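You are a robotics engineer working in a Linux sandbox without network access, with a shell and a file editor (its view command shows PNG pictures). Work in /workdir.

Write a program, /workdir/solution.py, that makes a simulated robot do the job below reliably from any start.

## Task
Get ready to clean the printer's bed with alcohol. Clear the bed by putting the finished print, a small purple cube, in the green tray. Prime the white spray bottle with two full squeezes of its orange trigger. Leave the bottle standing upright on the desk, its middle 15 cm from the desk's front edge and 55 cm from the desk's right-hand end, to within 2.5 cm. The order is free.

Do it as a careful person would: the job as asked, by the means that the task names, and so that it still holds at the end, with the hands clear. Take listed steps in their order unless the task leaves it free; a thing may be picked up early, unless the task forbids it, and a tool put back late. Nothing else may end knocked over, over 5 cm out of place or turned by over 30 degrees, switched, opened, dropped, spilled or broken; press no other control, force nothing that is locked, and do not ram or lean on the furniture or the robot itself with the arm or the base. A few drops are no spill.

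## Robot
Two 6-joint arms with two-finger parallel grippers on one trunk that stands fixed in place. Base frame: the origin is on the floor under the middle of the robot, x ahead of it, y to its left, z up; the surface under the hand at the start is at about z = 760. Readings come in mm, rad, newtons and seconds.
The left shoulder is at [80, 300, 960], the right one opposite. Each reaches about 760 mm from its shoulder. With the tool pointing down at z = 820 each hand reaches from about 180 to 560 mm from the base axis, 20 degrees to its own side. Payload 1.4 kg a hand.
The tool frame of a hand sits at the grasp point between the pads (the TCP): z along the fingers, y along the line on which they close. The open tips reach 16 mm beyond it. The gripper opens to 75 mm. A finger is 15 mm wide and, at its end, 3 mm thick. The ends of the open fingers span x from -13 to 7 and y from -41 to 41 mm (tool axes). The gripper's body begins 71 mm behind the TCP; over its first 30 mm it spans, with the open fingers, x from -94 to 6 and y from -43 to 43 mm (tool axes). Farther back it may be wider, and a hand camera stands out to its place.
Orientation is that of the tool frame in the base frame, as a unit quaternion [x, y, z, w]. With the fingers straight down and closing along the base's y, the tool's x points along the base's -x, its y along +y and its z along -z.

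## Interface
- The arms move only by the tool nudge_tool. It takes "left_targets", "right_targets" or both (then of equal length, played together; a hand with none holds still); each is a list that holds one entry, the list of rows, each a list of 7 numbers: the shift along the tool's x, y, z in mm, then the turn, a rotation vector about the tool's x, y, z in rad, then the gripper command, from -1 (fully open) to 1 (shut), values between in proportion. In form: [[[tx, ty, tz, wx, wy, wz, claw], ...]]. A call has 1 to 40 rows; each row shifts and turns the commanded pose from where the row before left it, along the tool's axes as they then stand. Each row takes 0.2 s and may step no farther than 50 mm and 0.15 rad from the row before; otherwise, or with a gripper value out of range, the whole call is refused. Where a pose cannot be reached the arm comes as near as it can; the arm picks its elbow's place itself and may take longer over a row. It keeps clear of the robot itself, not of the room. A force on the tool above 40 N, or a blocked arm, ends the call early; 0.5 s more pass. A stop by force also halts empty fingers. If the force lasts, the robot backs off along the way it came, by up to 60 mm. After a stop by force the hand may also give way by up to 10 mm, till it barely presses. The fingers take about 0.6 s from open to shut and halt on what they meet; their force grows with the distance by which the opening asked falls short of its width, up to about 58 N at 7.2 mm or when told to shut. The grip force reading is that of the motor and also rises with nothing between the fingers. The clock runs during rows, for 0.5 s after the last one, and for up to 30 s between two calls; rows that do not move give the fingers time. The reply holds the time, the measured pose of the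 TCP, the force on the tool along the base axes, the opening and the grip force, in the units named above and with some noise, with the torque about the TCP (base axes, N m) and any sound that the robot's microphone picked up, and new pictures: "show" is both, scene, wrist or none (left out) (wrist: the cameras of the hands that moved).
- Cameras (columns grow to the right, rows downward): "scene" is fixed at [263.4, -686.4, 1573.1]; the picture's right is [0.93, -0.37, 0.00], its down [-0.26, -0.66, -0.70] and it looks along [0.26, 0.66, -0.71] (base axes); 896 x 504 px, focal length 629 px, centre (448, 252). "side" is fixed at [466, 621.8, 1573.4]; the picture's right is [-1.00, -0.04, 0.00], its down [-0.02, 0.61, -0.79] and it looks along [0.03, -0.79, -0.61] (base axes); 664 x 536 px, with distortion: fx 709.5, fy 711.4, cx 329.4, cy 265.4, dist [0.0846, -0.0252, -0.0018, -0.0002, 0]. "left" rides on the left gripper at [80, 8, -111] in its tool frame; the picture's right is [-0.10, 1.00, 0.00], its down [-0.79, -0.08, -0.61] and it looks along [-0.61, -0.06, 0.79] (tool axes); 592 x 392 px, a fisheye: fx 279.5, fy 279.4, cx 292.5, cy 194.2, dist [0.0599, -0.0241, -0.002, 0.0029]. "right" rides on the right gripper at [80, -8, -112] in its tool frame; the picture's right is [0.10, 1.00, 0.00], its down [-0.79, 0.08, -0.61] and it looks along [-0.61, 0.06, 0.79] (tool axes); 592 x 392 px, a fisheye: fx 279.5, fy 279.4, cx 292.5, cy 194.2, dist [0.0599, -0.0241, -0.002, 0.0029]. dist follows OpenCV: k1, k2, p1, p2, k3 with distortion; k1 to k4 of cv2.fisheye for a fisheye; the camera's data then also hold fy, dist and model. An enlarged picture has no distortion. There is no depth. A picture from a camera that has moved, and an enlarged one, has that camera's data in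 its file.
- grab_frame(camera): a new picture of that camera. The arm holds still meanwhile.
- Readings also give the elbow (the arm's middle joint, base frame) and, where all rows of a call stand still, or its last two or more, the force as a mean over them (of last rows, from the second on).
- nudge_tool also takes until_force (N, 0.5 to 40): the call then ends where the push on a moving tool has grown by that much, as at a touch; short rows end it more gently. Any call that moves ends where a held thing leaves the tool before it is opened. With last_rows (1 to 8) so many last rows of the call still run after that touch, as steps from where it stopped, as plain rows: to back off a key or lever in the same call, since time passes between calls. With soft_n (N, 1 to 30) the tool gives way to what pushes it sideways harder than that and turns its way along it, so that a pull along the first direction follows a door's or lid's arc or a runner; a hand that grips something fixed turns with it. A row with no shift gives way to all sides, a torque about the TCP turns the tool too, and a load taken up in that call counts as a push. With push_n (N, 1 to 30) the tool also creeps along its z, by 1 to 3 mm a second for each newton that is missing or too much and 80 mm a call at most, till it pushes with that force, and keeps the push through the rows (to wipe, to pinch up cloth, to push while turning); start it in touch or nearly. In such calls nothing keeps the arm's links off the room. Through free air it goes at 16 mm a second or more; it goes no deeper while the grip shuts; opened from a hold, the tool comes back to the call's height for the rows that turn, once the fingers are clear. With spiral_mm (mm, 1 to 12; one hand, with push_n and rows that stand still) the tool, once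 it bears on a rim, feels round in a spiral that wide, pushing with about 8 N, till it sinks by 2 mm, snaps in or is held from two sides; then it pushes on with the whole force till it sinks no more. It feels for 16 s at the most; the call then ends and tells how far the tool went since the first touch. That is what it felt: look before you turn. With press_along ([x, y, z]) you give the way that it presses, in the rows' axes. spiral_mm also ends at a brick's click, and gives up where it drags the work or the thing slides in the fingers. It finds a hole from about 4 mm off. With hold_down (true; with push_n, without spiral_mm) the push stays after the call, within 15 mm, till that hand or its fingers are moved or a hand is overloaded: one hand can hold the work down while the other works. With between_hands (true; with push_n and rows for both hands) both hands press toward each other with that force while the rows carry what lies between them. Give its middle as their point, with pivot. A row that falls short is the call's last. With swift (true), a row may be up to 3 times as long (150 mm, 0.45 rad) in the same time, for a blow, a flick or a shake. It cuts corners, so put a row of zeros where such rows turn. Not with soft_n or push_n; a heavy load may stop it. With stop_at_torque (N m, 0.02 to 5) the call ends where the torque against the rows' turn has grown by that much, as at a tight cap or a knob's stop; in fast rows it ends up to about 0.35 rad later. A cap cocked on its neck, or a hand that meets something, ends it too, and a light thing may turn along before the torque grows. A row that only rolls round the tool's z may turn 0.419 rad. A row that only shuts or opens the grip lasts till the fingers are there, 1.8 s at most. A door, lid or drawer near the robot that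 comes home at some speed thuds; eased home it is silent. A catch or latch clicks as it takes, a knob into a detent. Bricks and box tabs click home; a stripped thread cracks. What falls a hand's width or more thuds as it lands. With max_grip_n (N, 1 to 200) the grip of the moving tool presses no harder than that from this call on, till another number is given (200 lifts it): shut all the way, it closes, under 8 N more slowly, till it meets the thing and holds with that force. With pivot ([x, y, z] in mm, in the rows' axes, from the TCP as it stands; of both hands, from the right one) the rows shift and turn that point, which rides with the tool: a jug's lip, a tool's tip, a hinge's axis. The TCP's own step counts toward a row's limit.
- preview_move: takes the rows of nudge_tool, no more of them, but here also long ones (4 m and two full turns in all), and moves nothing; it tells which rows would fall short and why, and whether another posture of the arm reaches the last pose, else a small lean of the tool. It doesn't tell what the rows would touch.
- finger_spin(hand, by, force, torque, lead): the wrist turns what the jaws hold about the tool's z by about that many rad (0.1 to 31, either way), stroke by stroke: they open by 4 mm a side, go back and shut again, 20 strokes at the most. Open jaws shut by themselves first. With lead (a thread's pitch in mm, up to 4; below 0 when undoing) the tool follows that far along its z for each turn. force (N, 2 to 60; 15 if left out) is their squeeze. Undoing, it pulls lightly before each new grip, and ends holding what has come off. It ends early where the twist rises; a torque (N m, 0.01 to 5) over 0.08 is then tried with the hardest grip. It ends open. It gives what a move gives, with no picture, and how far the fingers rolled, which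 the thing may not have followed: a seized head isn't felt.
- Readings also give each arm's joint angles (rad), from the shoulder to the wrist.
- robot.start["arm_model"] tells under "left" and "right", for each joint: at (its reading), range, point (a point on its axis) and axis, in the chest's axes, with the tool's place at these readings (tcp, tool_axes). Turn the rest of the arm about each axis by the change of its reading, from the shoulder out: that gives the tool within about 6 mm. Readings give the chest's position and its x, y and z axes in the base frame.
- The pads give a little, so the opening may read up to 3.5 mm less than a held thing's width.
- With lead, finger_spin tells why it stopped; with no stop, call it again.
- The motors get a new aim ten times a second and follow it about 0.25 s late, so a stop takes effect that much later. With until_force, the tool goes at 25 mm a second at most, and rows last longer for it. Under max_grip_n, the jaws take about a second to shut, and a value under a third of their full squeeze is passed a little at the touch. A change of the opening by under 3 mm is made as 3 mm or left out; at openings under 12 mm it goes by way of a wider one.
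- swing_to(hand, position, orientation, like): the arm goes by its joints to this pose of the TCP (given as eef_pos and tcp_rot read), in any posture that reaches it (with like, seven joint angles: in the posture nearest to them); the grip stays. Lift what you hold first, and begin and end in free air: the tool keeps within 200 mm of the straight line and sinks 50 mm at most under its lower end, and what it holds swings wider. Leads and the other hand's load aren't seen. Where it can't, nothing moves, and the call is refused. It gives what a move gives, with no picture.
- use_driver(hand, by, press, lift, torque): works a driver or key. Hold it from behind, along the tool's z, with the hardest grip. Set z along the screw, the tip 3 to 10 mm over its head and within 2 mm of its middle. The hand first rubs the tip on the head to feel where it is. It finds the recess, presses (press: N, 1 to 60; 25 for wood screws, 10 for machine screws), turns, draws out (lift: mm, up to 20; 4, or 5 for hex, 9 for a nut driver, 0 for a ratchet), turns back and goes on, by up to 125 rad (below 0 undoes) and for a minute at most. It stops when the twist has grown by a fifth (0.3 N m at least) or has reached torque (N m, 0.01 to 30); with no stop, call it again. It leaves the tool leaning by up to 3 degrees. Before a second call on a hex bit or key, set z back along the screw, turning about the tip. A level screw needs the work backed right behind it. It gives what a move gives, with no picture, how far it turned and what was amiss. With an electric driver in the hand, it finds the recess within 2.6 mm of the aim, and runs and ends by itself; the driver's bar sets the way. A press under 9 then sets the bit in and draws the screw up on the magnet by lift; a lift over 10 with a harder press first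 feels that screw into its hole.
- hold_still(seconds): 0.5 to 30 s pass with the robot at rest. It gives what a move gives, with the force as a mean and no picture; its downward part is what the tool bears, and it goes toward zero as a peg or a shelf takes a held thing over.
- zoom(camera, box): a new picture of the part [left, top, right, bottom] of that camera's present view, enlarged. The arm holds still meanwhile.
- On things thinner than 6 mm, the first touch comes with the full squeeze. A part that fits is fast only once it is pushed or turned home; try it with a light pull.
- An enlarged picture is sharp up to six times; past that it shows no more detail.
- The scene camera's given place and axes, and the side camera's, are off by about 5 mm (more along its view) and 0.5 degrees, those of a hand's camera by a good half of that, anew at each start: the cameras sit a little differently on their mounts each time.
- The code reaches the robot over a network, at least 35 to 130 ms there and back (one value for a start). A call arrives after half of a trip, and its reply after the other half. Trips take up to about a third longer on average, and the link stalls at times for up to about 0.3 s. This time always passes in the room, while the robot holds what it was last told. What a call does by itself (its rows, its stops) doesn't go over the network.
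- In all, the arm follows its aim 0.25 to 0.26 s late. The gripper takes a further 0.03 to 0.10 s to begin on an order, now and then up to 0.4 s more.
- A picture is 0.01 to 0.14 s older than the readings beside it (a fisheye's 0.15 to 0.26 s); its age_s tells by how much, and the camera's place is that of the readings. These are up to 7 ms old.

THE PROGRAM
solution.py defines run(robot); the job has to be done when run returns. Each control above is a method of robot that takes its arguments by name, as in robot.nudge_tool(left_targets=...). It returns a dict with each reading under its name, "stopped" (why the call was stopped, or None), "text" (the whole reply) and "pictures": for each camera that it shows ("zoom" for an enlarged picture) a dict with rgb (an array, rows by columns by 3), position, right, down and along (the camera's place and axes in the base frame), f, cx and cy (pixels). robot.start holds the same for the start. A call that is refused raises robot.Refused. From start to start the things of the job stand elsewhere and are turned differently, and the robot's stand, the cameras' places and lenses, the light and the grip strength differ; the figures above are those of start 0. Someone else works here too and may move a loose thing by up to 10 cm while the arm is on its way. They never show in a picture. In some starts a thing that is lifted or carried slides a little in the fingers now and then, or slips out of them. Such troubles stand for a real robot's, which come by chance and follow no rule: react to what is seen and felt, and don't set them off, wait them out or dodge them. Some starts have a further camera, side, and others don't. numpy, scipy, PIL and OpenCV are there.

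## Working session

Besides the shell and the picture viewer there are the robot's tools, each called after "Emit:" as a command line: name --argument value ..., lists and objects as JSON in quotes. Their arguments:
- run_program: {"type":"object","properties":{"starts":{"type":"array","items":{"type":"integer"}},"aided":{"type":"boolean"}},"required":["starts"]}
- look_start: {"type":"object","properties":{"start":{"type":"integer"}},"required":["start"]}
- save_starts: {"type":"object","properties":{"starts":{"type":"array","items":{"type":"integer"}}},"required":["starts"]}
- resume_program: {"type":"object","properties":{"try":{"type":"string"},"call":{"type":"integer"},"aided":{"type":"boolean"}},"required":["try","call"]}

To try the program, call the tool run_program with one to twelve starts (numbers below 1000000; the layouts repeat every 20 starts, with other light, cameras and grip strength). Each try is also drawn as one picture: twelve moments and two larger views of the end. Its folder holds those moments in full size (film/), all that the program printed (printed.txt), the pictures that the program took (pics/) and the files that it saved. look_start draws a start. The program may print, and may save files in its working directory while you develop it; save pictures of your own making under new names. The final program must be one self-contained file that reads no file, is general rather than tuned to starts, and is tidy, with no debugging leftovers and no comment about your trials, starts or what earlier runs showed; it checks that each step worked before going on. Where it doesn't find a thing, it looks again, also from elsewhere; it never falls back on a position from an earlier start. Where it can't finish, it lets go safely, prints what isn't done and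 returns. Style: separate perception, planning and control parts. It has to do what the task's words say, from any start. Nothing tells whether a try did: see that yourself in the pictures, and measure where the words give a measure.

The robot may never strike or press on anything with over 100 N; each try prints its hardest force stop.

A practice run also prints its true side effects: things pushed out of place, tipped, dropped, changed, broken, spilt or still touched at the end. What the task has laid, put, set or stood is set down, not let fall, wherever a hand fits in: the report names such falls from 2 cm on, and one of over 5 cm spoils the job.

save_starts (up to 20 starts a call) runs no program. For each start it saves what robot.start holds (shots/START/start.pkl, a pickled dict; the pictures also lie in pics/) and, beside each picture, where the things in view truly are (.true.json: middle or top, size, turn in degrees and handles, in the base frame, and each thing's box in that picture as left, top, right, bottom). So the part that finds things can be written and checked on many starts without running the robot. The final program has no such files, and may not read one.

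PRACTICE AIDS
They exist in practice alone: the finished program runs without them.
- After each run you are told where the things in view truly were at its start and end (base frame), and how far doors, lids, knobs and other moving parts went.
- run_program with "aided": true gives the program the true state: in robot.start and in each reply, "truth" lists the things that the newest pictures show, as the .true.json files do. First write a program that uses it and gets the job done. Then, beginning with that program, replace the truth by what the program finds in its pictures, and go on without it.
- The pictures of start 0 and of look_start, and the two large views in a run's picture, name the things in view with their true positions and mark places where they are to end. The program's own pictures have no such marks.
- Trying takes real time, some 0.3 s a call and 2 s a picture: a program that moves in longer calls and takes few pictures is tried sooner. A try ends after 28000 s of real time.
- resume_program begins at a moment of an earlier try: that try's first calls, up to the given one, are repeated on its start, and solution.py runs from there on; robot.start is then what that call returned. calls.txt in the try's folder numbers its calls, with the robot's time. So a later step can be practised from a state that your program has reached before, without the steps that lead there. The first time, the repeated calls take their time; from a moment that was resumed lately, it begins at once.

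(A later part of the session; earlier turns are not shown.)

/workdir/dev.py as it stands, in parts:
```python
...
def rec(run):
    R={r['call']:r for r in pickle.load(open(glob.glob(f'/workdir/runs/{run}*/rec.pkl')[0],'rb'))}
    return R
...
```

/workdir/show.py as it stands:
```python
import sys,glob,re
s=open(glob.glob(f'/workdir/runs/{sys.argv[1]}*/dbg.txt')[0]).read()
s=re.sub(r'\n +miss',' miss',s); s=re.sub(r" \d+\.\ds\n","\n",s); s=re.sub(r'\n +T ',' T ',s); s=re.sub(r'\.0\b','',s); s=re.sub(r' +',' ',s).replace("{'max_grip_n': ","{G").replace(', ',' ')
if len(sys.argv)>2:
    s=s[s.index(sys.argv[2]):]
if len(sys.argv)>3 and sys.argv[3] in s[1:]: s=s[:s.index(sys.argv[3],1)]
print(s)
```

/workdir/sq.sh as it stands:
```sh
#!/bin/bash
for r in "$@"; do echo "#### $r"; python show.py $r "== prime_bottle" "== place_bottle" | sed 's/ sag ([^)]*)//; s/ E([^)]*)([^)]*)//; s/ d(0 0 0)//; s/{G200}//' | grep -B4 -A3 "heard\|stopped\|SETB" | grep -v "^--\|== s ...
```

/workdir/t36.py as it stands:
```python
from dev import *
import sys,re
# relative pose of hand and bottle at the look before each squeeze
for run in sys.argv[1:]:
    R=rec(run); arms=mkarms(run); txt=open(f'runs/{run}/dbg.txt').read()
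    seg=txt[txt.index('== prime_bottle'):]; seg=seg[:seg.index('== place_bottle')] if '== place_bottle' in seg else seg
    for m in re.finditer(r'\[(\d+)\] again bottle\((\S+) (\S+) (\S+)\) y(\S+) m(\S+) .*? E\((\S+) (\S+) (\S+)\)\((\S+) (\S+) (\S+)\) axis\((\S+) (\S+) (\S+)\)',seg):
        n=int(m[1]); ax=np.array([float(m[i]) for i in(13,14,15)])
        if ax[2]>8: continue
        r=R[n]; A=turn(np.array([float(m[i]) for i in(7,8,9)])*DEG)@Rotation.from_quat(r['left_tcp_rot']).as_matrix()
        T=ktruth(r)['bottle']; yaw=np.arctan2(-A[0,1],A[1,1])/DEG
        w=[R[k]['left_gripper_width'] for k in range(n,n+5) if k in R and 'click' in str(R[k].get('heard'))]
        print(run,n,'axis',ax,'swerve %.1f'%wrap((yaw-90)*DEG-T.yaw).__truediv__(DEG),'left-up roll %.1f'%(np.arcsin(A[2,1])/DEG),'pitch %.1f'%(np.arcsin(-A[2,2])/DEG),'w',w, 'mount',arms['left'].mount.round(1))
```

```bash
cd /workdir && for r in 018_start7 018_start19; do echo "### $r"; python show.py $r "== carry_bottle" | sed 's/ sag ([^)]*)//; s/ E([^)]*)([^)]*)//' | grep -A22 "G40" | head -26 | cut -c1-230; done
```

```text
### 018_start7
 75 126.7 l n3 d(0 0 0) -> (473.6 85.9 904.9) y-15 p4 F(-2 1 0) w32.2 g35.3 {G40} 
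 76 128.2 l n2 d(8 -4 40) -> (473 87.3 910.1) y-16 p6 F(1 -0 -7) w29.6 g35 T bottle [475 78 873] 76 tilt 1 miss (-0.5 1.3 -5) L2.5
 77 129.1 l n2 d(2 -3 10) -> (472.3 86.6 910.8) y-16 p6 F(2 -1 -9) w29.6 g35 miss (-1.2 0.6 -4.3) L3.2
 78 130.1 l n2 d(0 0 -5) -> (472.4 86.8 910.4) y-16 p6 F(-0 1 -4) w29.6 g34.4 T bottle [476 79 873] 77 tilt 1 miss (-1.1 0.8 -4.6) L3.9
 79 131.1 l n2 d(2 -1 6) -> (472.5 86.6 910.7) y-15 p6 F(-0 1 -5) w29.6 g34.6 miss (-1 0.6 -4.3) L4.6
 80 132.1 l n2 d(2 -1 6) -> (473.4 86.5 912.1) y-15 p5 F(-2 1 -5) w29.6 g34.8 T bottle [476 78 874] 77 tilt 1 miss (-0.1 0.5 -2.9) L5.3
 81 133.1 l n2 d(1 -2 18) -> (473.5 85.5 924.6) y-15 p4 F(-1 1 -7) w29.6 g34.1 T bottle [477 76 887] 77 tilt 1 miss (0.1 -0.5 2.5) L5.3
 82 134.6 l n2 d(-2 -20 -14) -> (476.7 64.3 931.3) y-15 p3 F(-1 2 -2) w33.3 g35.4 T bottle [480 61 874] 76 tilt 8 miss (3.4 -0.7 9.1) L5.3
 83 135.6 l n2 d(-4 -20 -11) -> (475.6 43.4 930.9) y-15 p3 F(-5 6 0) w33.3 g35.8 T bottle [479 41 874] 77 tilt 9 miss (2.4 -0.6 8.5) L5.3
 84 136.6 l n2 d(-3 -20 -9) -> (473.4 22.5 931) y-15 p3 F(-4 5 1) w32.9 g35.8 T bottle [477 20 874] 77 tilt 9 miss (0.2 -0.5 8.3) L5.3
 85 137.6 l n2 d(1 -21 -4) -> (476.8 1.7 930.9) y-15 p3 F(-4 7 1) w32.9 g35.6 T bottle [481 0 874] 76 tilt 9 miss (3.6 -0.3 8) L5.3
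 86 138.6 l n2 d(-5 2 -14) -> (476.6 1.2 930.3) y-14 p2 F(1 1 3) w32.9 g35.6 T bottle [481 -1 874] 77 tilt 8 miss (3.4 -0.7 16.5) L5.3
 87 139.6 l n2 d(11 -1 7) -> (482 -0.9 930.3) y-14 p1 F(-4 3 0) w32.9 g35.5 T bottle [484 -4 874] 76 tilt 9 miss (5.4 -2 24.5) L4.2
 88 140.6 l n2 d(-4 5 -15) -> (482.4 -0.2 929.6) y-14 p0 F(-2 3 2) w32.9 g35 T bottle [485 -4 874] 76 tilt 9 miss (5.8 -1.3 23.8) L3.2
 89 141.6 l n2 d(-4 -1 -10) -> (482.1 -1.4 929.1) y-15 p0 F(-3 3 4) w32.9 g35.8 miss (5.4 -2.5 23.3) L2.1
 90 142.5 l n2 d(-2 2 -10) -> (482.1 -1.4 928.8) y-15 p1 F(-1 0 4) w32.9 g35.3 miss (5.4 -2.5 23) L1.1
 91 143.5 l n2 d(-2 1 -10) -> (481.5 -1.9 928.5) y-15 p0 F(-2 2 3) w32.9 g35.1 miss (4.8 -3 22.7) 
 92 145.7 l n4 d(0 0 0) -> (477.9 1.6 908.4) y-15 p4 F(-1 1 2) w49.2 g0 {G200} T bottle [473 2 873] 76 tilt 3
 93 147.7 l n7 d(-57 17 16) -> (418 18.8 909.7) y-15 p4 F(3 -2 -2) w49.2 g0.1 T bottle [472 7 872] 76 tilt 0 miss (-0.1 0.7 2) 
!! SETBACK carry_bottle the bottle has slipped in the fingers
!! SETBACK place_bottle the bottle has slipped in the fingers
== place_bottle
== overview
### 018_start19
 71 127.8 l n3 d(0 0 0) -> (630.8 132.3 900.2) y-4 p6 F(-2 1 0) w30.8 g34.4 {G40} 
 72 128.9 l n2 d(10 -2 50) -> (630.3 133.1 902.5) y-4 p7 F(0 -0 -7) w30.8 g34.5 T bottle [630 123 872] 87 tilt 0 miss (-0.4 0.7 -7.8) L2.5
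 73 129.9 l n2 d(3 -0 8) -> (630.4 133.4 902.9) y-5 p7 F(-0 -0 -7) w30.8 g34.5 T bottle [630 123 873] 87 tilt 1 miss (-0.2 1 -7.4) L3.2
 74 130.9 l n2 d(3 -4 12) -> (630.6 133.1 903.3) y-4 p7 F(-1 -0 -5) w30.8 g34.8 T bottle [630 124 873] 87 tilt 1 miss (0 0.7 -7) L3.9
 75 131.9 l n2 d(-2 1 1) -> (630.4 132.6 903.8) y-4 p7 F(4 -1 -6) w30.8 g34.5 T bottle [631 125 873] 87 tilt 1 miss (-0.2 0.2 -6.5) L4.6
 76 133 l n2 d(2 -2 8) -> (631 132.5 905.7) y-5 p7 F(3 -1 -6) w30.8 g34.1 T bottle [631 123 875] 87 tilt 0 miss (0.4 0.1 -4.6) L5.3
 77 134 l n2 d(3 1 8) -> (632.1 133 909.4) y-4 p6 F(-0 0 -7) w30.8 g34.4 T bottle [632 124 879] 87 tilt 1 miss (1.4 0.7 -0.8) L6
 78 135.1 l n2 d(-1 -1 5) -> (631.8 132.5 921) y-4 p5 F(2 0 -7) w30.8 g34.3 T bottle [633 124 890] 87 tilt 1 miss (1.1 0.2 3.7) L6
 79 136.1 l n2 d(-18 -11 -1) -> (614.8 122.1 915.2) y-5 p6 F(8 -2 -10) w30.8 g34.2 T bottle [616 114 884] 87 tilt 0 miss (1.7 -0.3 -2) L6
 80 137.1 l n2 d(-19 -10 2) -> (594.1 113.1 916.5) y-5 p6 F(6 -2 -8) w30.8 g34.5 T bottle [594 105 885] 87 tilt 1 miss (-1.5 0.7 -0.7) L6
 81 138.1 l n2 d(-17 -11 1) -> (577.8 102 915.8) y-4 p6 F(4 -2 -8) w30.8 g33.9 T bottle [579 94 885] 87 tilt 1 miss (-0.3 -0.5 -1.4) L6
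 82 139.2 l n2 d(-18 -10 1) -> (559.8 92.4 919) y-4 p6 F(5 -2 -7) w30.8 g34.8 T bottle [561 84 888] 87 tilt 1 miss (-0.7 -0.1 1.8) L6
 83 140.2 l n2 d(-18 -10 -2) -> (543 81.5 919.7) y-5 p6 F(4 -3 -8) w30.8 g33.9 T bottle [544 74 889] 87 tilt 1 miss (0 -1 2.5) L6
 84 141.2 l n2 d(-18 -9 -3) -> (524.5 73.9 914.6) y-4 p6 F(4 -3 -8) w30.8 g33.9 T bottle [525 66 884] 87 tilt 1 miss (-0.9 1.3 -2.7) L6
 85 142.3 l n2 d(-17 -11 2) -> (508.8 61.8 917.9) y-4 p6 F(5 -3 -7) w30.8 g34.1 T bottle [510 55 887] 87 tilt 1 miss (0.9 -0.8 0.5) L6
 86 143.3 l n2 d(-19 -9 -1) -> (491.8 52 918.6) y-4 p6 F(4 -3 -7) w30.8 g34.6 T bottle [493 45 888] 87 tilt 1 miss (1.5 -0.7 1.1) L6
 87 144.3 l n2 d(-20 -9 -2) -> (470.8 43.4 918) y-4 p5 F(4 -2 -8) w30.8 g34.2 T bottle [472 36 888] 87 tilt 1 miss (-2 0.7 0.4) L6
 88 145.4 l n2 d(4 -1 -16) -> (472.5 43.5 909.6) y-4 p6 F(-3 4 -2) w30.8 g33.8 T bottle [473 35 880] 87 tilt 1 miss (-0.3 0.8 1) L6
 89 146.4 l n2 d(-6 5 -19) -> (472.4 43.3 901.8) y-4 p6 F(-2 1 -1) w30.8 g33.3 T bottle [473 35 873] 87 tilt 1 miss (-0.1 -0.2 1.3) L4.8
 90 147.4 l n2 d(-3 3 -9) -> (473.6 43.6 901.4) y-4 p5 F(-1 0 -0) w30.8 g33.9 T bottle [474 35 873] 87 tilt 1 miss (1 0.2 1) L3.6
 91 148.5 l n2 d(-2 3 -9) -> (473.8 44 900.9) y-4 p5 F(-2 1 0) w30.8 g33.9 T bottle [474 36 873] 87 tilt 1 miss (1.2 0.6 0.5) L2.4
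 92 149.5 l n2 d(-3 3 -13) -> (473.8 44 900.3) y-4 p6 F(-2 1 1) w30.8 g33.9 miss (1.2 0.6 -0.1) L1.2
 93 150.5 l n2 d(-4 -1 -9) -> (473.1 42.7 900.2) y-5 p6 F(0 1 0) w30.8 g33.5 T bottle [474 36 873] 87 tilt 0 miss (0.5 -0.7 -0.2) 
```

```bash
cd /workdir && python show.py 018_start0 "== carry_bottle" | sed 's/ sag ([^)]*)//; s/ E([^)]*)([^)]*)//' | grep -B3 "blocked; the commanded pose is now the measured one T\|blocked; the commanded pose is now the measured one *$" | grep -v SETB | cut -c1-170; sed -n 1,60p dev.py
```

```text
 79 139.6 l n2 d(-1 1 2) -> (668.9 67.2 919.7) y-6 p3 F(5 -2 -6) w31 g34.9 T bottle [678 64 872] 83 tilt 0 miss (-0.2 -1.1 -5.8) L4.6
 80 140.7 l n2 d(2 -1 9) -> (668.8 67.3 920.3) y-6 p3 F(5 -2 -7) w31 g35 T bottle [678 63 872] 83 tilt 0 miss (-0.3 -1 -5.2) L5.3
 81 141.7 l n2 d(2 -1 9) -> (669 68.8 922.6) y-6 p3 F(8 -3 -9) w31 g35 T bottle [678 64 874] 84 tilt 0 miss (-0 0.5 -2.9) L6
 82 143.2 l n2 d(1 -1 9) -> (665.2 70.4 916.5) y-6 p5 F(-1 1 -1) w30.7 g33.4 stopped in row 2 (left hand): the arm was blocked; the commanded pose is now the measured one
--
 88 149.1 l n2 d(-0 0 -0) -> (663.9 72 914.5) y-6 p3 F(-4 2 2) w30.5 g32.7 miss (-1.3 0.7 -1) 
 89 150.5 l n4 d(0 0 0) -> (664.5 70.8 915.7) y-7 p3 F(-2 1 1) w49.4 g0.1 {G200} T bottle [673 67 872] 84 tilt 0
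 90 152.5 l n7 d(-65 8 11) -> (601.2 79.2 914.2) y-7 p3 F(4 -1 -2) w49.4 g0 miss (-1.3 -1 -0.6) 
--
 106 183.2 l n2 d(3 2 9) -> (663.3 75.9 917.7) y-6 p4 F(2 -2 -9) w30.4 g34.8 miss (0.1 1.8 -5.6) L3.2
 107 184.2 l n2 d(0 -5 8) -> (662.9 73.8 917.5) y-6 p4 F(1 -1 -7) w30.4 g34.4 miss (-0.3 -0.3 -5.8) L3.9
 108 185.6 l n2 d(3 -1 12) -> (663.4 74.8 918.7) y-6 p4 F(7 -2 -10) w30.4 g34.5 T bottle [672 69 873] 84 tilt 2 miss (0.2 0.7 -4.6) L4.6
 109 187.2 l n2 d(3 -1 9) -> (662.4 73.3 914.5) y-6 p5 F(0 0 0) w30.4 g34.3 stopped in row 2 (left hand): the arm was blocked; the commanded pose is now the measured one
--
 115 193.1 l n2 d(0 0 -0) -> (662.1 73.8 913.7) y-6 p3 F(-4 3 3) w30.2 g33.5 miss (-0.2 0.5 0.3) 
 116 194.9 l n4 d(0 0 0) -> (662.6 73.2 913.8) y-6 p3 F(-2 1 2) w49.3 g0 {G200} T bottle [669 68 872] 83 tilt 0
 117 197 l n7 d(-66 9 8) -> (600.1 83.3 908.4) y-6 p4 F(6 -1 -2) w49.3 g0.1 miss (-0.4 0.5 -4.6) 
--
 133 227.9 l n2 d(2 -1 9) -> (659.5 74 919) y-7 p4 F(0 -0 -6) w30.9 g36.9 T bottle [668 69 873] 83 tilt 1 miss (0 0.4 -6.2) L3.2
 134 228.9 l n2 d(2 -1 9) -> (659.8 74.2 919.3) y-7 p4 F(-1 0 -6) w30.9 g38 miss (0.3 0.6 -5.9) L3.9
 135 230 l n2 d(2 -1 9) -> (660.1 74.7 920.2) y-7 p4 F(-0 0 -9) w30.9 g37 T bottle [668 68 873] 83 tilt 1 miss (0.6 1.1 -5) L4.6
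 136 231.5 l n2 d(3 -0 9) -> (659.4 73.9 916.2) y-7 p4 F(-0 0 -0) w30.9 g37.5 stopped in row 2 (left hand): the arm was blocked; the commanded pose is now the measured on
--
 142 237.4 l n2 d(2 4 -0) -> (659.9 74.3 915.2) y-7 p3 F(-1 -0 2) w30.8 g37.2 miss (0.7 0.8 -0.1) 
 143 239.2 l n4 d(0 0 0) -> (660 75.3 914.7) y-7 p3 F(-1 0 1) w48.8 g0 {G200} T bottle [667 69 872] 83 tilt 0
 144 241.2 l n7 d(-61 5 16) -> (599.1 84.4 911) y-7 p3 F(5 -2 -3) w48.8 g0 T bottle [667 68 873] 83 tilt 1 miss (1.3 -1.1 -2.9) 
--
 160 275.7 l n2 d(-1 2 3) -> (659.5 75.4 917.6) y-7 p4 F(6 -2 -4) w30.4 g34.7 T bottle [666 69 873] 83 tilt 2 miss (0.7 1.2 -6.4) L3.2
 161 276.7 l n2 d(1 -4 11) -> (658.3 73.3 918.6) y-7 p4 F(7 -2 -9) w30.4 g35 miss (-0.4 -0.9 -5.4) L3.9
 162 277.7 l n2 d(2 -1 9) -> (658.2 73 918.5) y-7 p4 F(3 -2 -6) w30.4 g34.9 miss (-0.5 -1.2 -5.5) L4.6
 163 279.4 l n2 d(2 -1 9) -> (658.2 74 915) y-7 p4 F(-1 -0 0) w30.4 g34 stopped in row 2 (left hand): the arm was blocked; the commanded pose is now the measured one
--
 169 285.4 l n2 d(-0 -0 0) -> (657.4 72.8 913.9) y-7 p4 F(-1 1 4) w30.4 g34.3 miss (-0.5 -0.7 -0.2) 
 170 287.2 l n4 d(0 0 0) -> (657.9 72.7 912.3) y-7 p4 F(-0 1 1) w49.4 g0 {G200} T bottle [662 69 873] 83 tilt 0
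 171 289.2 l n7 d(-61 9 12) -> (597.4 83.2 909.5) y-7 p4 F(5 -1 -4) w49.4 g0.1 T bottle [663 68 872] 82 tilt 0 miss (1.4 -0.1 -1.7) 
--
 186 322.3 l n2 d(7 -3 54) -> (654 75.2 918) y-8 p4 F(2 -4 -8) w30.5 g34.4 T bottle [662 69 873] 82 tilt 1 miss (-0.4 0.9 -6.2) L2.5
 187 323.3 l n2 d(2 -0 8) -> (654 75.6 918.1) y-7 p4 F(0 0 -6) w30.5 g34.1 T bottle [661 69 873] 82 tilt 1 miss (-0.4 1.3 -6) L3.2
 188 324.4 l n2 d(3 -1 12) -> (654 75.9 919.1) y-7 p4 F(-1 -0 -8) w30.5 g34 miss (-0.4 1.6 -5) L3.9
 189 325.9 l n2 d(2 -1 8) -> (653.2 74.9 915.6) y-8 p4 F(0 -1 -1) w30.5 g34.2 stopped in row 2 (left hand): the arm was blocked; the commanded pose is now the measured on
--
 195 331.8 l n2 d(-0 -0 0) -> (653.6 74.4 914.3) y-8 p3 F(-0 0 2) w30.4 g33.8 miss (0.5 -0.1 0) 
 196 333.6 l n4 d(0 0 0) -> (653.3 74 912.8) y-8 p3 F(-1 0 3) w49.4 g0 {G200} T bottle [661 69 872] 82 tilt 0
 197 335.7 l n7 d(-62 8 14) -> (592.5 84.5 910.8) y-8 p3 F(5 -1 -3) w49.4 g0.1 T bottle [660 69 872] 82 tilt 0 miss (1.4 -0.6 -1.2) 
--
 214 370.9 l n2 d(-1 1 3) -> (652.8 75 919.7) y-8 p3 F(2 -1 -6) w31.2 g35.1 T bottle [661 69 873] 82 tilt 0 miss (1 -0.2 -6.4) L3.9
 215 371.9 l n2 d(2 1 8) -> (653 76.1 920.3) y-7 p3 F(4 -2 -7) w31.2 g34.7 miss (1.2 0.9 -5.8) L4.6
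 216 372.9 l n2 d(3 -1 12) -> (652.9 76.4 920.7) y-8 p3 F(4 -3 -7) w31.2 g34.8 T bottle [661 70 873] 82 tilt 0 miss (1.1 1.2 -5.4) L5.3
 217 374.4 l n2 d(1 -5 9) -> (651.3 74.3 917) y-8 p4 F(0 -0 -1) w31.1 g34.7 stopped in row 2 (left hand): the arm was blocked; the commanded pose is now the measured one
--
 223 380.3 l n2 d(0 0 -0) -> (651.1 74.5 916) y-8 p3 F(-5 2 2) w31.1 g34.1 miss (-0.3 -0 -0.2) 
 224 383 l n4 d(0 0 0) -> (651.1 74.7 916.7) y-8 p3 F(0 0 -0) w49.1 g0.1 {G200} T bottle [660 70 872] 82 tilt 0
 225 385 l n7 d(-65 10 14) -> (588.3 85 914.3) y-8 p3 F(4 -2 -3) w49.1 g0.1 miss (-0.5 -0.8 -1.5) 
--
 242 419.6 l n2 d(-0 1 5) -> (652.4 78.3 917.3) y-8 p4 F(3 -2 -7) w30.2 g38.5 T bottle [660 71 873] 82 tilt 2 miss (0.4 1.2 -6) L3.9
 243 420.6 l n2 d(0 -5 8) -> (651.4 75.7 918) y-8 p4 F(1 0 -8) w30.2 g38 miss (-0.6 -1.4 -5.3) L4.6
 244 421.7 l n2 d(2 -2 8) -> (651.5 75.9 918.4) y-8 p4 F(4 -2 -7) w30.2 g38.1 miss (-0.5 -1.2 -4.9) L5.3
 245 423.2 l n2 d(2 -1 8) -> (650.4 76.2 914.6) y-8 p4 F(-1 0 -1) w30.2 g38.5 stopped in row 2 (left hand): the arm was blocked; the commanded pose is now the measured on
--
 251 429.2 l n2 d(0 0 0) -> (649.8 76.8 913.7) y-8 p3 F(-4 2 2) w30.1 g38.1 miss (-0.2 1.2 0.3) 
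 252 430.6 l n4 d(0 0 0) -> (650 76.7 914) y-7 p3 F(-3 1 1) w49.3 g0.1 {G200} T bottle [656 71 872] 82 tilt 0
 253 432.6 l n7 d(-64 10 9) -> (589.4 87 911) y-8 p3 F(4 -1 -3) w49.3 g0.1 T bottle [655 71 872] 82 tilt 0 miss (1.8 -0.8 -2.3) 
--
 268 465.8 l n2 d(7 -2 52) -> (647.4 76.6 917.4) y-8 p3 F(0 -0 -7) w30.8 g34.5 T bottle [655 71 873] 82 tilt 1 miss (0.1 0.2 -6.6) L2.5
 269 466.9 l n2 d(3 1 9) -> (647.5 77.5 918) y-8 p4 F(2 -0 -7) w30.7 g34.6 T bottle [654 71 873] 82 tilt 1 miss (0.2 1.1 -5.9) L3.2
 270 467.9 l n2 d(3 -1 12) -> (647.4 77.6 918.4) y-8 p4 F(0 -0 -6) w30.7 g35.2 miss (0.1 1.2 -5.5) L3.9
 271 469.4 l n2 d(2 -1 9) -> (646.4 76.3 915.3) y-8 p4 F(-1 0 -1) w30.7 g33.7 stopped in row 2 (left hand): the arm was blocked; the commanded pose is now the measured on
--
 277 475.3 l n2 d(0 0 0) -> (645.8 76.6 914.1) y-8 p4 F(-2 1 3) w30.7 g34.1 miss (-0.2 1 0.1) 
 278 477.3 l n4 d(0 0 0) -> (645.8 77.5 912.7) y-8 p4 F(-1 0 1) w48.7 g0.1 {G200} T bottle [651 72 872] 82 tilt 0
 279 479.3 l n7 d(-62 11 13) -> (583.6 88.6 909.8) y-8 p4 F(5 -2 -2) w48.7 g0 miss (0.1 -0.2 -2) 
import glob,pickle,sys,types
def build(parts='ab'):
    return ''.join(open(f).read() for f in sorted(glob.glob('/workdir/src/*.py')) if f.split('/')[-1][0] in parts)
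open('/workdir/built.py','w').write(build('abcde'))
from built import *
def load(n,run='005'):
    D={}; last=None
    for r in pickle.load(open(f'/workdir/runs/{run}_start{n}/log.pkl','rb')):
        if 'left_eef_pos' in r: last=r
        if 'tag' in r: D[r['tag']]={**last,**r}
    return D
def hview(D,tag):
    r=D[tag]; b=D[tag.replace('_z','')]; h=list(b['pictures'])[0]
    return View(list(r['pictures'].values())[0],(np.array(b[h+'_eef_pos']),Rotation.from_quat(b[h+'_tcp_rot']).as_matrix()),b[h+'_gripper_width'])
def tthing(k,what):
    if what=='cube': t=k['test cube']; return Thing(CUBE,np.array(t['centre'])-[0,0,10],t['yaw']*DEG,t['centre'][2]-10)
    if what=='tray': t=k['finished parts tray']; return Thing(TRAY,np.array(t['centre'])-[0,0,15],t['yaw']*DEG)
    if what=='desk': t=k['oak desk']; return Thing(DESK,np.array(t['centre'])+[-416,-905,380.],0)
    if what=='bed': t=k['oak desk']; return Thing(BED,np.array(t['centre'])+[-35,-594,528.],0,908.)
    if what=='bottle':
        t=k['alcohol spray']; a=t['yaw']*DEG; return Thing(BOTTLE,np.r_[t['centre'][0]+9.5*np.cos(a),t['centre'][1]+9.5*np.sin(a),760.],a-np.pi)
def draw(v,things,k=1,flip=True):
    im=cv2.resize(v.rgb[...,::-1].astype(np.uint8),None,fx=k,fy=k,interpolation=cv2.INTER_CUBIC)
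    for t in things:
        if t is None: continue
        p=visible_outline(v,t)[0]
        for u in v.project(t.to_world(p)): cv2.circle(im,tuple(np.rint((u+.5)*k-.5).astype(int)),1,(255,255,0),-1)
    return im[::-1,::-1].copy() if flip and v.carrier.opening is not None else im
def es(v):
    rd=v.carrier.reading; return 'E[%.1f %.1f %.1f|%.0f %.0f %.0f]'%(*(turn_vector(v.pose.axes@rd.axes.T)/DEG),*(v.pose.place-rd.place))
def ts(t,T):
    if t is None: return 'None'
    per={id(CUBE):np.pi/2,id(TRAY):np.pi}.get(id(T.shape),2*np.pi); d=t.place-T.place
    return f'({d[0]:.0f},{d[1]:.0f},{d[2]:.0f} y{wrap(t.yaw-T.yaw,per)/DEG:.0f} m{t.match:.2f})'
def tile(ims,nx,h):
    ims=[cv2.resize(i,(int(i.shape[1]*h/i.shape[0]),h),interpolation=cv2.INTER_AREA) for i in ims]
    rows=[np.hstack(ims[i:i+nx]) for i in range(0,len(ims),nx)]; W=max(r.shape[1] for r in rows)
    return np.vstack([np.pad(r,((0,0),(0,W-r.shape[1]),(0,0))) for r in rows])
def rec(run):
    R={r['call']:r for r in pickle.load(open(glob.glob(f'/workdir/runs/{run}*/rec.pkl')[0],'rb'))}
    return R
def mkarms(run):
    import tr,os
    n=int(run.split('start')[1]); f=glob.glob(f'/workdir/runs/{run}*/start.pkl')
    class Rb: start=pickle.load(open(f[0],'rb')) if f else tr.start(n)
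    return {h:Arm(Rb,h) for h in('left','right')}
def rview(R,n,arms=None):
    r=R[n]; name,p=list(r['pictures'].items())[0]; p=dict(p,rgb=cv2.imdecode(p['rgb'],1))
    if name in('scene','side'): return View(p)
    if name=='zoom': r=R[n-1]; name=list(r['pictures'])[0]
    arms[name]._note(r); return arms[name]._view(p)
def ktruth(r):
    k=r['known']; K={'oak desk':k.get('desk'),'alcohol spray':k.get('bottle'),'finished parts tray':k.get('tray'),'test cube':k.get('cube')}
    return {w:tthing(K,w) for w,n in(('desk','oak desk'),('bottle','alcohol spray'),('tray','finished parts tray'),('cube','test cube')) if K[n]}
```

```bash
cd /workdir && python -c "
from dev import *
R=rec('018_start0')
print(R[81].keys()); print(R[81]['text']); print(R[82]['text'])
for n in range(75,84): print(n,R[n]['t'],R[n]['left_joint angles'],R[n]['left_wrist_force'],R[n]['left_torque'])
"; head -c 1500 runs/018_start0/calls.txt; ls runs/018_start0
```

```text
dict_keys(['stopped', 'text', 't', 'left_eef_pos', 'left_tcp_rot', 'left_wrist_force', 'left_torque', 'left_gripper_width', 'left_gripper_force', 'left_joint angles', 'left_elbow', 'right_eef_pos', 'right_tcp_rot', 'right_wrist_force', 'right_torque', 'right_gripper_width', 'right_gripper_force', 'right_joint angles', 'right_elbow', "left joints allow a turn about the tool's z of", 'chest position', 'chest axes', 'truth', 'pictures', 'call', 'name', 'known'])
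t: 141.7
left_eef_pos: [669.0, 68.8, 922.6]
left_tcp_rot: [0.017, 0.724, -0.059, 0.687]
left_wrist_force: [7.9, -2.8, -8.8]
left_torque: [0.04, 0.12, -0.01]
left_gripper_width: 31.0
left_gripper_force: 35.0
left_joint angles: [0.442, 0.859, 0.0, 1.609, -0.846, 1.901, 0.079]
left_elbow: [259.2, 205.8, 1132.1]
right_eef_pos: [342.6, -187.3, 1018.9]
right_tcp_rot: [-0.02, 0.986, 0.0, 0.163]
right_wrist_force: [1.2, -0.3, 0.1]
right_torque: [0.01, -0.02, 0.01]
right_gripper_width: 14.3
right_gripper_force: 0.1
right_joint angles: [0.396, 0.007, 0.0, 1.656, 1.173, 1.688, 0.337]
right_elbow: [80.1, -292.0, 1224.1]
left joints allow a turn about the tool's z of: [2.094, -1.92]
chest position: [0.1, -0.0, 959.9]
chest axes: [[1.0, 0.0, -0.0001], [0.0, 1.0, 0.0], [0.0001, 0.0, 1.0]]
t: 143.2
left_eef_pos: [665.2, 70.4, 916.5]
left_tcp_rot: [0.024, 0.738, -0.052, 0.673]
left_wrist_force: [-0.7, 1.0, -1.3]
left_torque: [-0.05, 0.02, -0.02]
left_gripper_width: 30.7
left_gripper_force: 33.4
left_joint angles: [0.442, 0.846, 0.0, 1.616, -0.798, 1.902, 0.075]
left_elbow: [257.1, 207.1, 1135.0]
right_eef_pos: [342.6, -187.4, 1018.8]
right_tcp_rot: [-0.02, 0.987, 0.001, 0.162]
right_wrist_force: [-0.2, 0.0, 0.5]
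right_torque: [-0.02, 0.02, -0.02]
right_gripper_width: 14.3
right_gripper_force: 0.1
right_joint angles: [0.394, 0.007, 0.0, 1.656, 1.173, 1.686, 0.335]
right_elbow: [80.1, -292.0, 1224.1]
left joints allow a turn about the tool's z of: [2.094, -1.92]
chest position: [0.0, -0.0, 959.9]
chest axes: [[1.0, 0.0, 0.0], [0.0, 1.0, 0.0], [0.0, 0.0, 1.0]]
stops so far: 1
stopped in row 2 (left hand): the arm was blocked; the commanded pose is now the measured one
75 135.6 [0.442, 0.878, 0.0, 1.609, -0.866, 1.902, 0.077] [-4.8, 2.4, 2.9] [-0.01, 0.01, 0.0]
76 136.6 [0.44, 0.866, 0.0, 1.609, -0.848, 1.901, 0.079] [2.5, -1.5, -5.9] [-0.08, -0.09, 0.02]
77 137.6 [0.438, 0.864, 0.0, 1.607, -0.845, 1.892, 0.079] [0.5, 0.4, -6.4] [-0.09, -0.17, 0.04]
78 138.6 [0.44, 0.864, 0.0, 1.607, -0.843, 1.894, 0.077] [2.4, -1.1, -7.0] [-0.03, -0.12, -0.02]
79 139.6 [0.442, 0.864, 0.0, 1.607, -0.843, 1.897, 0.077] [5.0, -1.6, -5.7] [-0.03, 0.05, -0.04]
80 140.7 [0.442, 0.862, 0.0, 1.607, -0.843, 1.897, 0.079] [5.3, -2.1, -7.3] [-0.02, -0.03, -0.01]
81 141.7 [0.442, 0.859, 0.0, 1.609, -0.846, 1.901, 0.079] [7.9, -2.8, -8.8] [0.04, 0.12, -0.01]
82 143.2 [0.442, 0.846, 0.0, 1.616, -0.798, 1.902, 0.075] [-0.7, 1.0, -1.3] [-0.05, 0.02, -0.02]
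83 144.0 [0.442, 0.846, 0.0, 1.616, -0.796, 1.902, 0.075] [-0.2, -0.2, 0.8] [-0.02, -0.11, -0.07]
1 3.7 s nudge_tool
2 7.6 s nudge_tool
3 9.0 s nudge_tool
4 9.8 s nudge_tool
5 16.9 s nudge_tool
6 19.7 s nudge_tool
7 20.6 s nudge_tool
8 21.4 s zoom
9 22.5 s nudge_tool
10 22.6 s grab_frame
11 25.6 s nudge_tool
12 26.4 s nudge_tool
13 27.0 s zoom
14 29.3 s nudge_tool
15 30.1 s nudge_tool
16 30.4 s zoom
17 31.8 s nudge_tool
18 32.6 s nudge_tool
19 32.8 s zoom
20 34.4 s nudge_tool
21 38.6 s nudge_tool
22 40.2 s nudge_tool
23 41.1 s nudge_tool
24 49.1 s nudge_tool
25 49.9 s nudge_tool
26 51.3 s nudge_tool
27 52.1 s nudge_tool
28 53.5 s nudge_tool
29 54.7 s nudge_tool
30 55.9 s nudge_tool
31 57.5 s nudge_tool
32 58.9 s nudge_tool
33 62.7 s nudge_tool
34 63.5 s nudge_tool
35 64.2 s zoom
36 67.0 s nudge_tool
37 68.0 s nudge_tool
38 71.5 s nudge_tool
39 72.2 s nudge_tool
40 76.5 s nudge_tool
41 77.4 s nudge_tool
42 79.0 s nudge_tool
43 79.8 s nudge_tool
44 81.2 s nudge_tool
45 82.0 s nudge_tool
46 83.6 s nudge_tool
47 84.4 s nudge_tool
48 85.9 s nudge_tool
49 88.0 s nudge_tool
50 89.0 s nudge_tool
51 90.6 s nudge_tool
52 91.8 s nudge_tool
53 92.6 s nudge_tool
54 93.8 s nudge_tool
55 95.0 s nudge_tool
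56 96.7 s nudge_tool
57 97.7 s nudge_tool
58 99.3 s nudge_tool
59 100.5 s nudge_tool
60 101.9 s nudge_tool
61 104.0 s nudge_tool
62 109.8 s nudge_tool
63 111.2 s nudge_tool
64 112.0 s nudge_tool
65 117.6 s nudge_tool
66 121.1 s nudge_tool
67 122.0 s nudge_tool
68 125.6 s nudge_tool
69 126.5 s nudge_tool
70 129.1 s nudge_tool
71 129.9 s nudge_tool
72 131.3 s nudge_tool
73 132.1 s nudge_calls.txt
dbg.txt
film
film.png
jl.pkl
pics
printed.txt
rec.pkl
solution.py
start.pkl
```

```bash
cd /workdir && python show.py 018_start19 | sed 's/ sag ([^)]*)//; s/ E([^)]*)([^)]*)//' | grep -B8 -A8 "held thing left" | head -40 | cut -c1-230; python t36.py 018_start{7,2,18,19,0,12}; for r in 7 2 18 19 0 12; do python show.py 018_start$r "== prime_bottle" "== place_bottle" | grep -A1 "heard" | grep -o "w[0-9.]* g[0-9.]*.*" | tr '\n' '|' | sed 's/{G200}//g; s/T bottle \[[^]]*\]//g' ; echo; done
```

```text
 47 83.1 l n2 d(0 0 0) -> (634.6 120.5 909) y2 p6 F(-5 2 1) w63.1 g0.7 {G200} 
 48 85.1 l n4 d(0 0 0) -> (635.5 123.7 908.2) y2 p6 F(-3 1 1) w51.9 g35 {G200} heard: click T trig 20 T bottle [632 124 873] 90 tilt 1
 49 86.6 l n2 d(0 0 0) -> (635.5 123.7 908.2) y2 p6 F(-3 2 1) w51.7 g57.4 {G200} 
 50 88.3 l n4 d(0 0 0) -> (635.6 119.6 908.1) y1 p6 F(-2 1 1) w63.2 g0.4 {G200} T trig -0 T bottle [631 125 872] 89 tilt 0
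 51 89.3 l n2 d(0 0 0) -> (635.6 119.6 908) y1 p6 F(-2 1 1) w75 g0.1 {G200} 
 [52] again bottle(633 135 760) y268 m0.64 err(2 0 0) y-1 axis(-20.9 14.4 -1.4)
== squeeze
 53 91.6 l n2 d(0 0 0) -> (635.7 119.6 908.1) y1 p6 F(-2 1 2) w63.1 g0.3 {G200} 
 54 93 l n4 d(0 0 0) -> (635.4 121.7 907.4) y2 p6 F(-1 -1 1) w52 g15.8 {G200} stopped in row 2 (left hand): the held thing left the tool; the commanded pose is now the measured one heard: click T trig 20 T bottle [631 122 873] 89 
 55 swing [635.4000000000747 121.69999999996645 907.3999999999901] [635.4 121.6 907.4]
!! SETBACK squeeze the left arm was stopped in row 2 (left hand): the held thing left the tool; the commanded pose is now the measured one
 56 95.8 l n4 d(0 0 0) -> (635.5 120.1 907.7) y1 p6 F(-0 0 0) w74.5 g0 {G200} T trig -0 T bottle [631 123 872] 87 tilt 0
 57 97.9 l n7 d(-62 -4 8) -> (574.4 117.8 905.9) y2 p6 F(5 -3 -2) w74.5 g0.1 miss (0.5 -0 -1.5) 
!! SETBACK prime_bottle the left arm was stopped in row 2 (left hand): the held thing left the tool; the commanded pose is now the measured one
== prime_bottle
== place_bottle
== overview
 [57] plan_path (451 194 985) (330 270 1060) c21 m69
 58 103.2 l n20 d(-204 155 195) -> (320.2 270.5 1062.8) y0 p51 F(-1 -2 -4) w74.5 g0 miss (-2.4 -0.3 1.6) 
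 59 104.6 r n2 d(0 0 0) -> (288.7 -193.3 1016.7) y-1 p75 F(1 -1 -0) w13.8 g0 {G200} 
 [60] find_tray tray(520 -182 760) y116 m0.99 err(11 -3 -0) y-1
 [60] find_desk desk(340 -511 760) y-1 m0.00 err(10 -1 0) y-1
018_start7 48 axis [-19.3  14.8   0.9] swerve 2.7 left-up roll -0.3 pitch 3.7 w [51.8] mount [ 1.5 -1.  -4. ]
018_start7 54 axis [-21.7  12.2  -0.7] swerve 3.3 left-up roll 0.4 pitch 4.0 w [51.4] mount [ 1.5 -1.  -4. ]
018_start2 51 axis [-20.7  15.1  -0.1] swerve 2.3 left-up roll 0.2 pitch 4.0 w [52.0] mount [ 0.  -1.6  1.5]
018_start2 57 axis [-21.6  11.8  -0.4] swerve 4.3 left-up roll 0.1 pitch 4.4 w [52.0] mount [ 0.  -1.6  1.5]
018_start18 50 axis [-21.9  15.9  -1.9] swerve 1.4 left-up roll 0.7 pitch 4.6 w [51.4] mount [ 0.7 -0.6 -0.1]
018_start18 56 axis [-22.   12.6  -2.8] swerve 3.1 left-up roll 0.8 pitch 4.5 w [51.8] mount [ 0.7 -0.6 -0.1]
018_start19 46 axis [-19.3  15.2  -0.5] swerve 2.2 left-up roll 0.2 pitch 3.9 w [51.9] mount [-1.  -2.8  0.8]
018_start19 52 axis [-20.9  14.4  -1.4] swerve 2.5 left-up roll 0.3 pitch 4.3 w [52.0] mount [-1.  -2.8  0.8]
018_start0 47 axis [-20.6  14.9  -2.1] swerve 3.4 left-up roll 0.1 pitch 4.0 w [51.8] mount [-0.7 -0.   3.1]
018_start0 53 axis [-22.8  10.9  -3.5] swerve 4.4 left-up roll 0.4 pitch 4.6 w [51.4] mount [-0.7 -0.   3.1]
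018_start12 61 axis [-21.1  15.9  -0.2] swerve 2.7 left-up roll 0.0 pitch 3.9 w [51.7] mount [-5.3  0.3  3.7]
018_start12 67 axis [-21.4  12.2  -2.5] swerve 3.3 left-up roll 0.2 pitch 3.6 w [51.3] mount [-5.3  0.3  3.7]
w51.8 g30.4  heard: click T trig 20  90 tilt 1|w51.8 g58.5  |w51.4 g28.9  heard: click T trig 20  89 tilt 1|w51.1 g46.9  |
w52 g21.6  heard: click T trig 20  90 tilt 2|w51.5 g51  |w52 g22.2  heard: click T trig 20  87 tilt 1|w51.8 g51.3  |
w51.4 g25.8  heard: click T trig 20  90 tilt 1|w51.1 g52.8  |w51.8 g27.8  heard: click T trig 20  87 tilt 0|w51.4 g52  |
w51.9 g35  heard: click T trig 20  90 tilt 1|w51.7 g57.4  |w52 g15.8  stopped in row 2 (left hand): the held thing left the tool; the commanded pose is now the measured one heard: click T trig 20  89 tilt 1|
w51.8 g28.7  heard: click T trig 20  89 tilt 0|w51.5 g56.4  |w51.4 g23.6  heard: click T trig 20  88 tilt 1|w51.1 g45.2  |
w51.7 g27.7  heard: click T trig 20  90 tilt 1|w51.7 g54.9  |w51.3 g28.5  heard: click T trig 20  89 tilt 1|w51.3 g54.2  |
```

```bash
cd /workdir && python show.py 018_start12 "== clear_bed" "== prime_bottle" | sed 's/ sag ([^)]*)//; s/ E([^)]*)([^)]*)//' | cut -c1-170 | head -70; grep -h GOAL runs/018*/dbg.txt
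```

```text
== clear_bed
 5 16.4 r n2 d(0 0 0) -> (284 -188.6 999.8) y-0 p71 F(2 1 1) w75.1 g0 {G200} 
== inspect_tray
 [5] plan_path (435 -312 1000) c176 m45
 6 19.1 r n11 d(141 -134 -21) -> (434.1 -314.9 989.2) y-6 p78 F(-6 2 -3) w75.1 g0.1 miss (1.2 -2.1 -4.3) 
 [7] find_tray tray(559 -312 760) y104 m0.97 err(2 -0 0) y0
 [8] zoom tray(560 -311 760) y104 m0.96 err(3 1 0) y0
 [8] shows_cube_in False
== inspect_cube
== search
 [9] find_cube None
 [10] find_cube cube(673 -119 908) y17 m0.99 err(9 13 -0) y-0
 [10] plan_path (553 -140 999) c167 m36
 11 24.8 r n12 d(82 189 26) -> (550.7 -145 995.2) y15 p58 F(-6 -2 -2) w75.1 g0.1 miss (-0.3 -0.8 1.9) 
 [12] find_cube cube(666 -127 908) y17 m0.99 err(2 5 0) y-0
 [12] fit cube(666 -128 908) y17 m0.99 err(2 4 -0) y0 | bed(765 -195 908) y0 m0.72 err(4 4 0) y0
 [13] zoom cube(668 -128 908) y18 m1.00 err(4 4 0) y1
== pick_cube
 [13] plan_cube_grasp (0 0 10) y-2 p42
 [13] plan_path (647 -134 975) c44 m26
 14 28.4 r n6 d(97 2 -15) -> (644.3 -142.1 967) y13 p44 F(-14 -3 -3) w75.1 g0 T cube [709 -115 918] -166 tilt 0 miss (-0.1 -2.5 -1.4) T cube [735 -105 918] -163 tilt 0
 [15] find_cube cube(743 -101 908) y16 m0.99 err(8 4 0) y-1
 [16] zoom cube(741 -101 908) y16 m1.00 err(6 4 0) y-1
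!! SETBACK pick_cube the cube has moved as the hand came near
!! SETBACK clear_bed the cube has moved as the hand came near
== clear_bed
 17 30.6 r n2 d(0 0 0) -> (644.4 -142.2 967.3) y13 p44 F(-8 -1 -2) w75.1 g0 {G200} 
== inspect_tray
 [17] plan_path (436 -308 1000) c42 m26
 18 34.2 r n15 d(-212 -131 110) -> (430.3 -307.1 1000.3) y-6 p77 F(-2 0 -2) w75.1 g0.3 miss (-1.6 1 0.8) 
 [19] find_tray tray(559 -313 760) y104 m0.97 err(2 -1 -0) y0
 [20] zoom tray(560 -313 760) y105 m0.94 err(3 -1 0) y1
 [20] shows_cube_in False
== inspect_cube
== search
 [21] find_cube None
 [22] find_cube None
 [23] find_cube cube(735 -106 908) y19 m0.99 err(-0 -1 -0) y2
 [23] plan_path (601 -131 986) c64 m42
 24 40.6 r n14 d(140 205 23) -> (602.5 -134 979.2) y14 p48 F(-10 -3 -3) w75.1 g0.1 miss (4.3 -0.6 0.5) 
 [25] find_cube cube(742 -98 908) y17 m0.92 err(7 7 0) y0
 [25] fit cube(743 -100 908) y16 m0.92 err(8 5 0) y-1 | bed(766 -195 908) y0 m0.76 err(5 4 0) y0
 [26] zoom cube(741 -101 908) y17 m1.00 err(6 4 0) y-0
== pick_cube
 [26] plan_cube_grasp (0 0 10) y-1 p25
 [26] plan_path (713 -109 973) c40 m29
 27 44.5 r n7 d(108 20 10) -> (708.3 -108.3 967.3) y15 p26 F(-12 -3 -2) w75.1 g0 miss (-2.8 3.6 1.1) 
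 [29] zoom cube(742 -105 908) y17 m1.00 err(7 -0 -0) y-0
 [29] again cube(742 -105 908) y17 m1.00 err(7 -0 -0) y-0 
 30 46.8 r n3 d(12 -4 -23) -> (722.9 -112.6 946.2) y15 p26 F(-15 -4 -2) w75.1 g0 miss (1.7 -0.7 1.9) 
 [32] zoom cube(741 -105 908) y16 m1.00 err(6 0 0) y-1
 [32] again cube(741 -105 908) y16 m1.00 err(6 0 0) y-1 
 33 49.3 r n4 d(7 6 -26) -> (729.5 -110.3 917.5) y14 p27 F(-10 -2 -0) w75.1 g0.1 miss (-1.8 -1.7 -2.9) 
 34 53.3 r n3 d(0 0 0) -> (732 -109.9 920.7) y14 p26 F(-5 -2 1) w19.4 g20.8 {G25} T cube [736 -109 918] -165 tilt 0
 35 54.9 r n5 d(-23 -6 57) -> (711.3 -115.1 965.9) y15 p27 F(8 3 -0) w19.4 g20.9 T cube [715 -113 963] -164 tilt 1 miss (1 -0.7 -2.6) 
== put_cube
 [35] plan_cube_drop (-60 15 17) y-151 p54
 [35] plan_path (561 -238 962) (549 -362 834) c11 m29
 36 62.9 r n21 d(-248 -85 -70) -> (547.2 -361.7 835.5) y-50 p56 F(-3 0 0) w19.4 g20.6 T cube [545 -361 830] 134 tilt 29 miss (0.4 0.2 2.2) 
 [37] again tray(562 -314 760) y105 m0.91 err(5 -2 -0) y1 
 38 65.1 r n3 d(7 -5 -18) -> (553.4 -367.3 819) y-50 p55 F(3 0 1) w19.4 g20.7 T cube [551 -367 814] 133 tilt 29 miss (2 -1.3 2.4) T cube [551 -367 814] 134 tilt 28
 [39] again tray(562 -316 760) y106 m0.94 err(5 -4 -0) y2 
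== set_cube_down
 40 67.4 r n4 d(3 -4 -25) -> (557.3 -373.1 794.9) y-49 p55 F(2 1 2) w19.4 g20.8 T cube [555 -373 790] 135 tilt 29 miss (0.7 -0.4 0.9) 
 41 68.5 r n3 d(2 -2 -13) -> (558.3 -375.3 782.9) y-49 p56 F(-6 1 2) w19.4 g21.1 T cube [556 -375 778] 135 tilt 29 miss (-0.7 -0.1 1) 
 42 69.7 r n2 d(0 0 0) -> (558.8 -375.2 783.1) y-49 p56 F(-4 0 2) w32.6 g0.1 {G200} T cube [551 -370 774] 135 tilt 0
 43 71.2 r n5 d(-13 11 54) -> (545.4 -365.9 823.9) y-49 p57 F(5 -0 -1) w32.6 g0.1 miss (-3.9 -0.7 -6.4) 
 44 72 r n1 d(0 0 0) -> (545.4 -365.9 823.8) y-49 p57 F(4 -0 -0) w32.6 g0 
== clear_bed
 45 73.1 r n2 d(0 0 0) -> (543.5 -365.5 823.7) y-49 p57 F(6 -0 -0) w75.1 g0 {G200} 
      GOAL miss seen (161.5 40.8) true (152.0 38.0)
      GOAL miss seen (154.0 28.9) true (148.5 28.0)
      GOAL miss seen (147.8 33.1) true (143.5 32.0)
      GOAL miss seen (144.8 34.7) true (139.6 33.0)
      GOAL miss seen (141.8 34.1) true (137.6 34.0)
      GOAL miss seen (137.3 34.1) true (133.7 33.0)
      GOAL miss seen (136.0 35.5) true (130.7 34.0)
      GOAL miss seen (135.8 37.1) true (130.7 35.0)
      GOAL miss seen (131.1 37.6) true (125.7 36.0)
      GOAL miss seen (118.6 86.8) true (98.0 86.0)
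      GOAL miss seen (102.4 82.6) true (97.2 79.0)
      GOAL miss seen (-0.5 2.1) true (-3.8 2.0)
      GOAL miss seen (-53.2 62.0) true (-56.0 69.0)
      GOAL miss seen (-54.6 62.1) true (-56.8 64.0)
      GOAL miss seen (2.2 -2.4) true (-1.8 4.0)
      GOAL miss seen (158.0 92.3) true (151.0 91.0)
      GOAL miss seen (158.2 89.6) true (151.3 88.0)
      GOAL miss seen (-2.0 -4.7) true (-4.7 1.0)
      GOAL miss seen (72.4 228.5) true (69.0 223.0)
      GOAL miss seen (67.1 215.9) true (67.5 215.0)
      GOAL miss seen (5.4 0.2) true (2.4 -1.0)
      GOAL miss seen (9.1 92.9) true (6.0 102.0)
      GOAL miss seen (-1.0 83.9) true (-0.9 91.9)
      GOAL miss seen (-6.7 10.2) true (-6.8 21.9)
```

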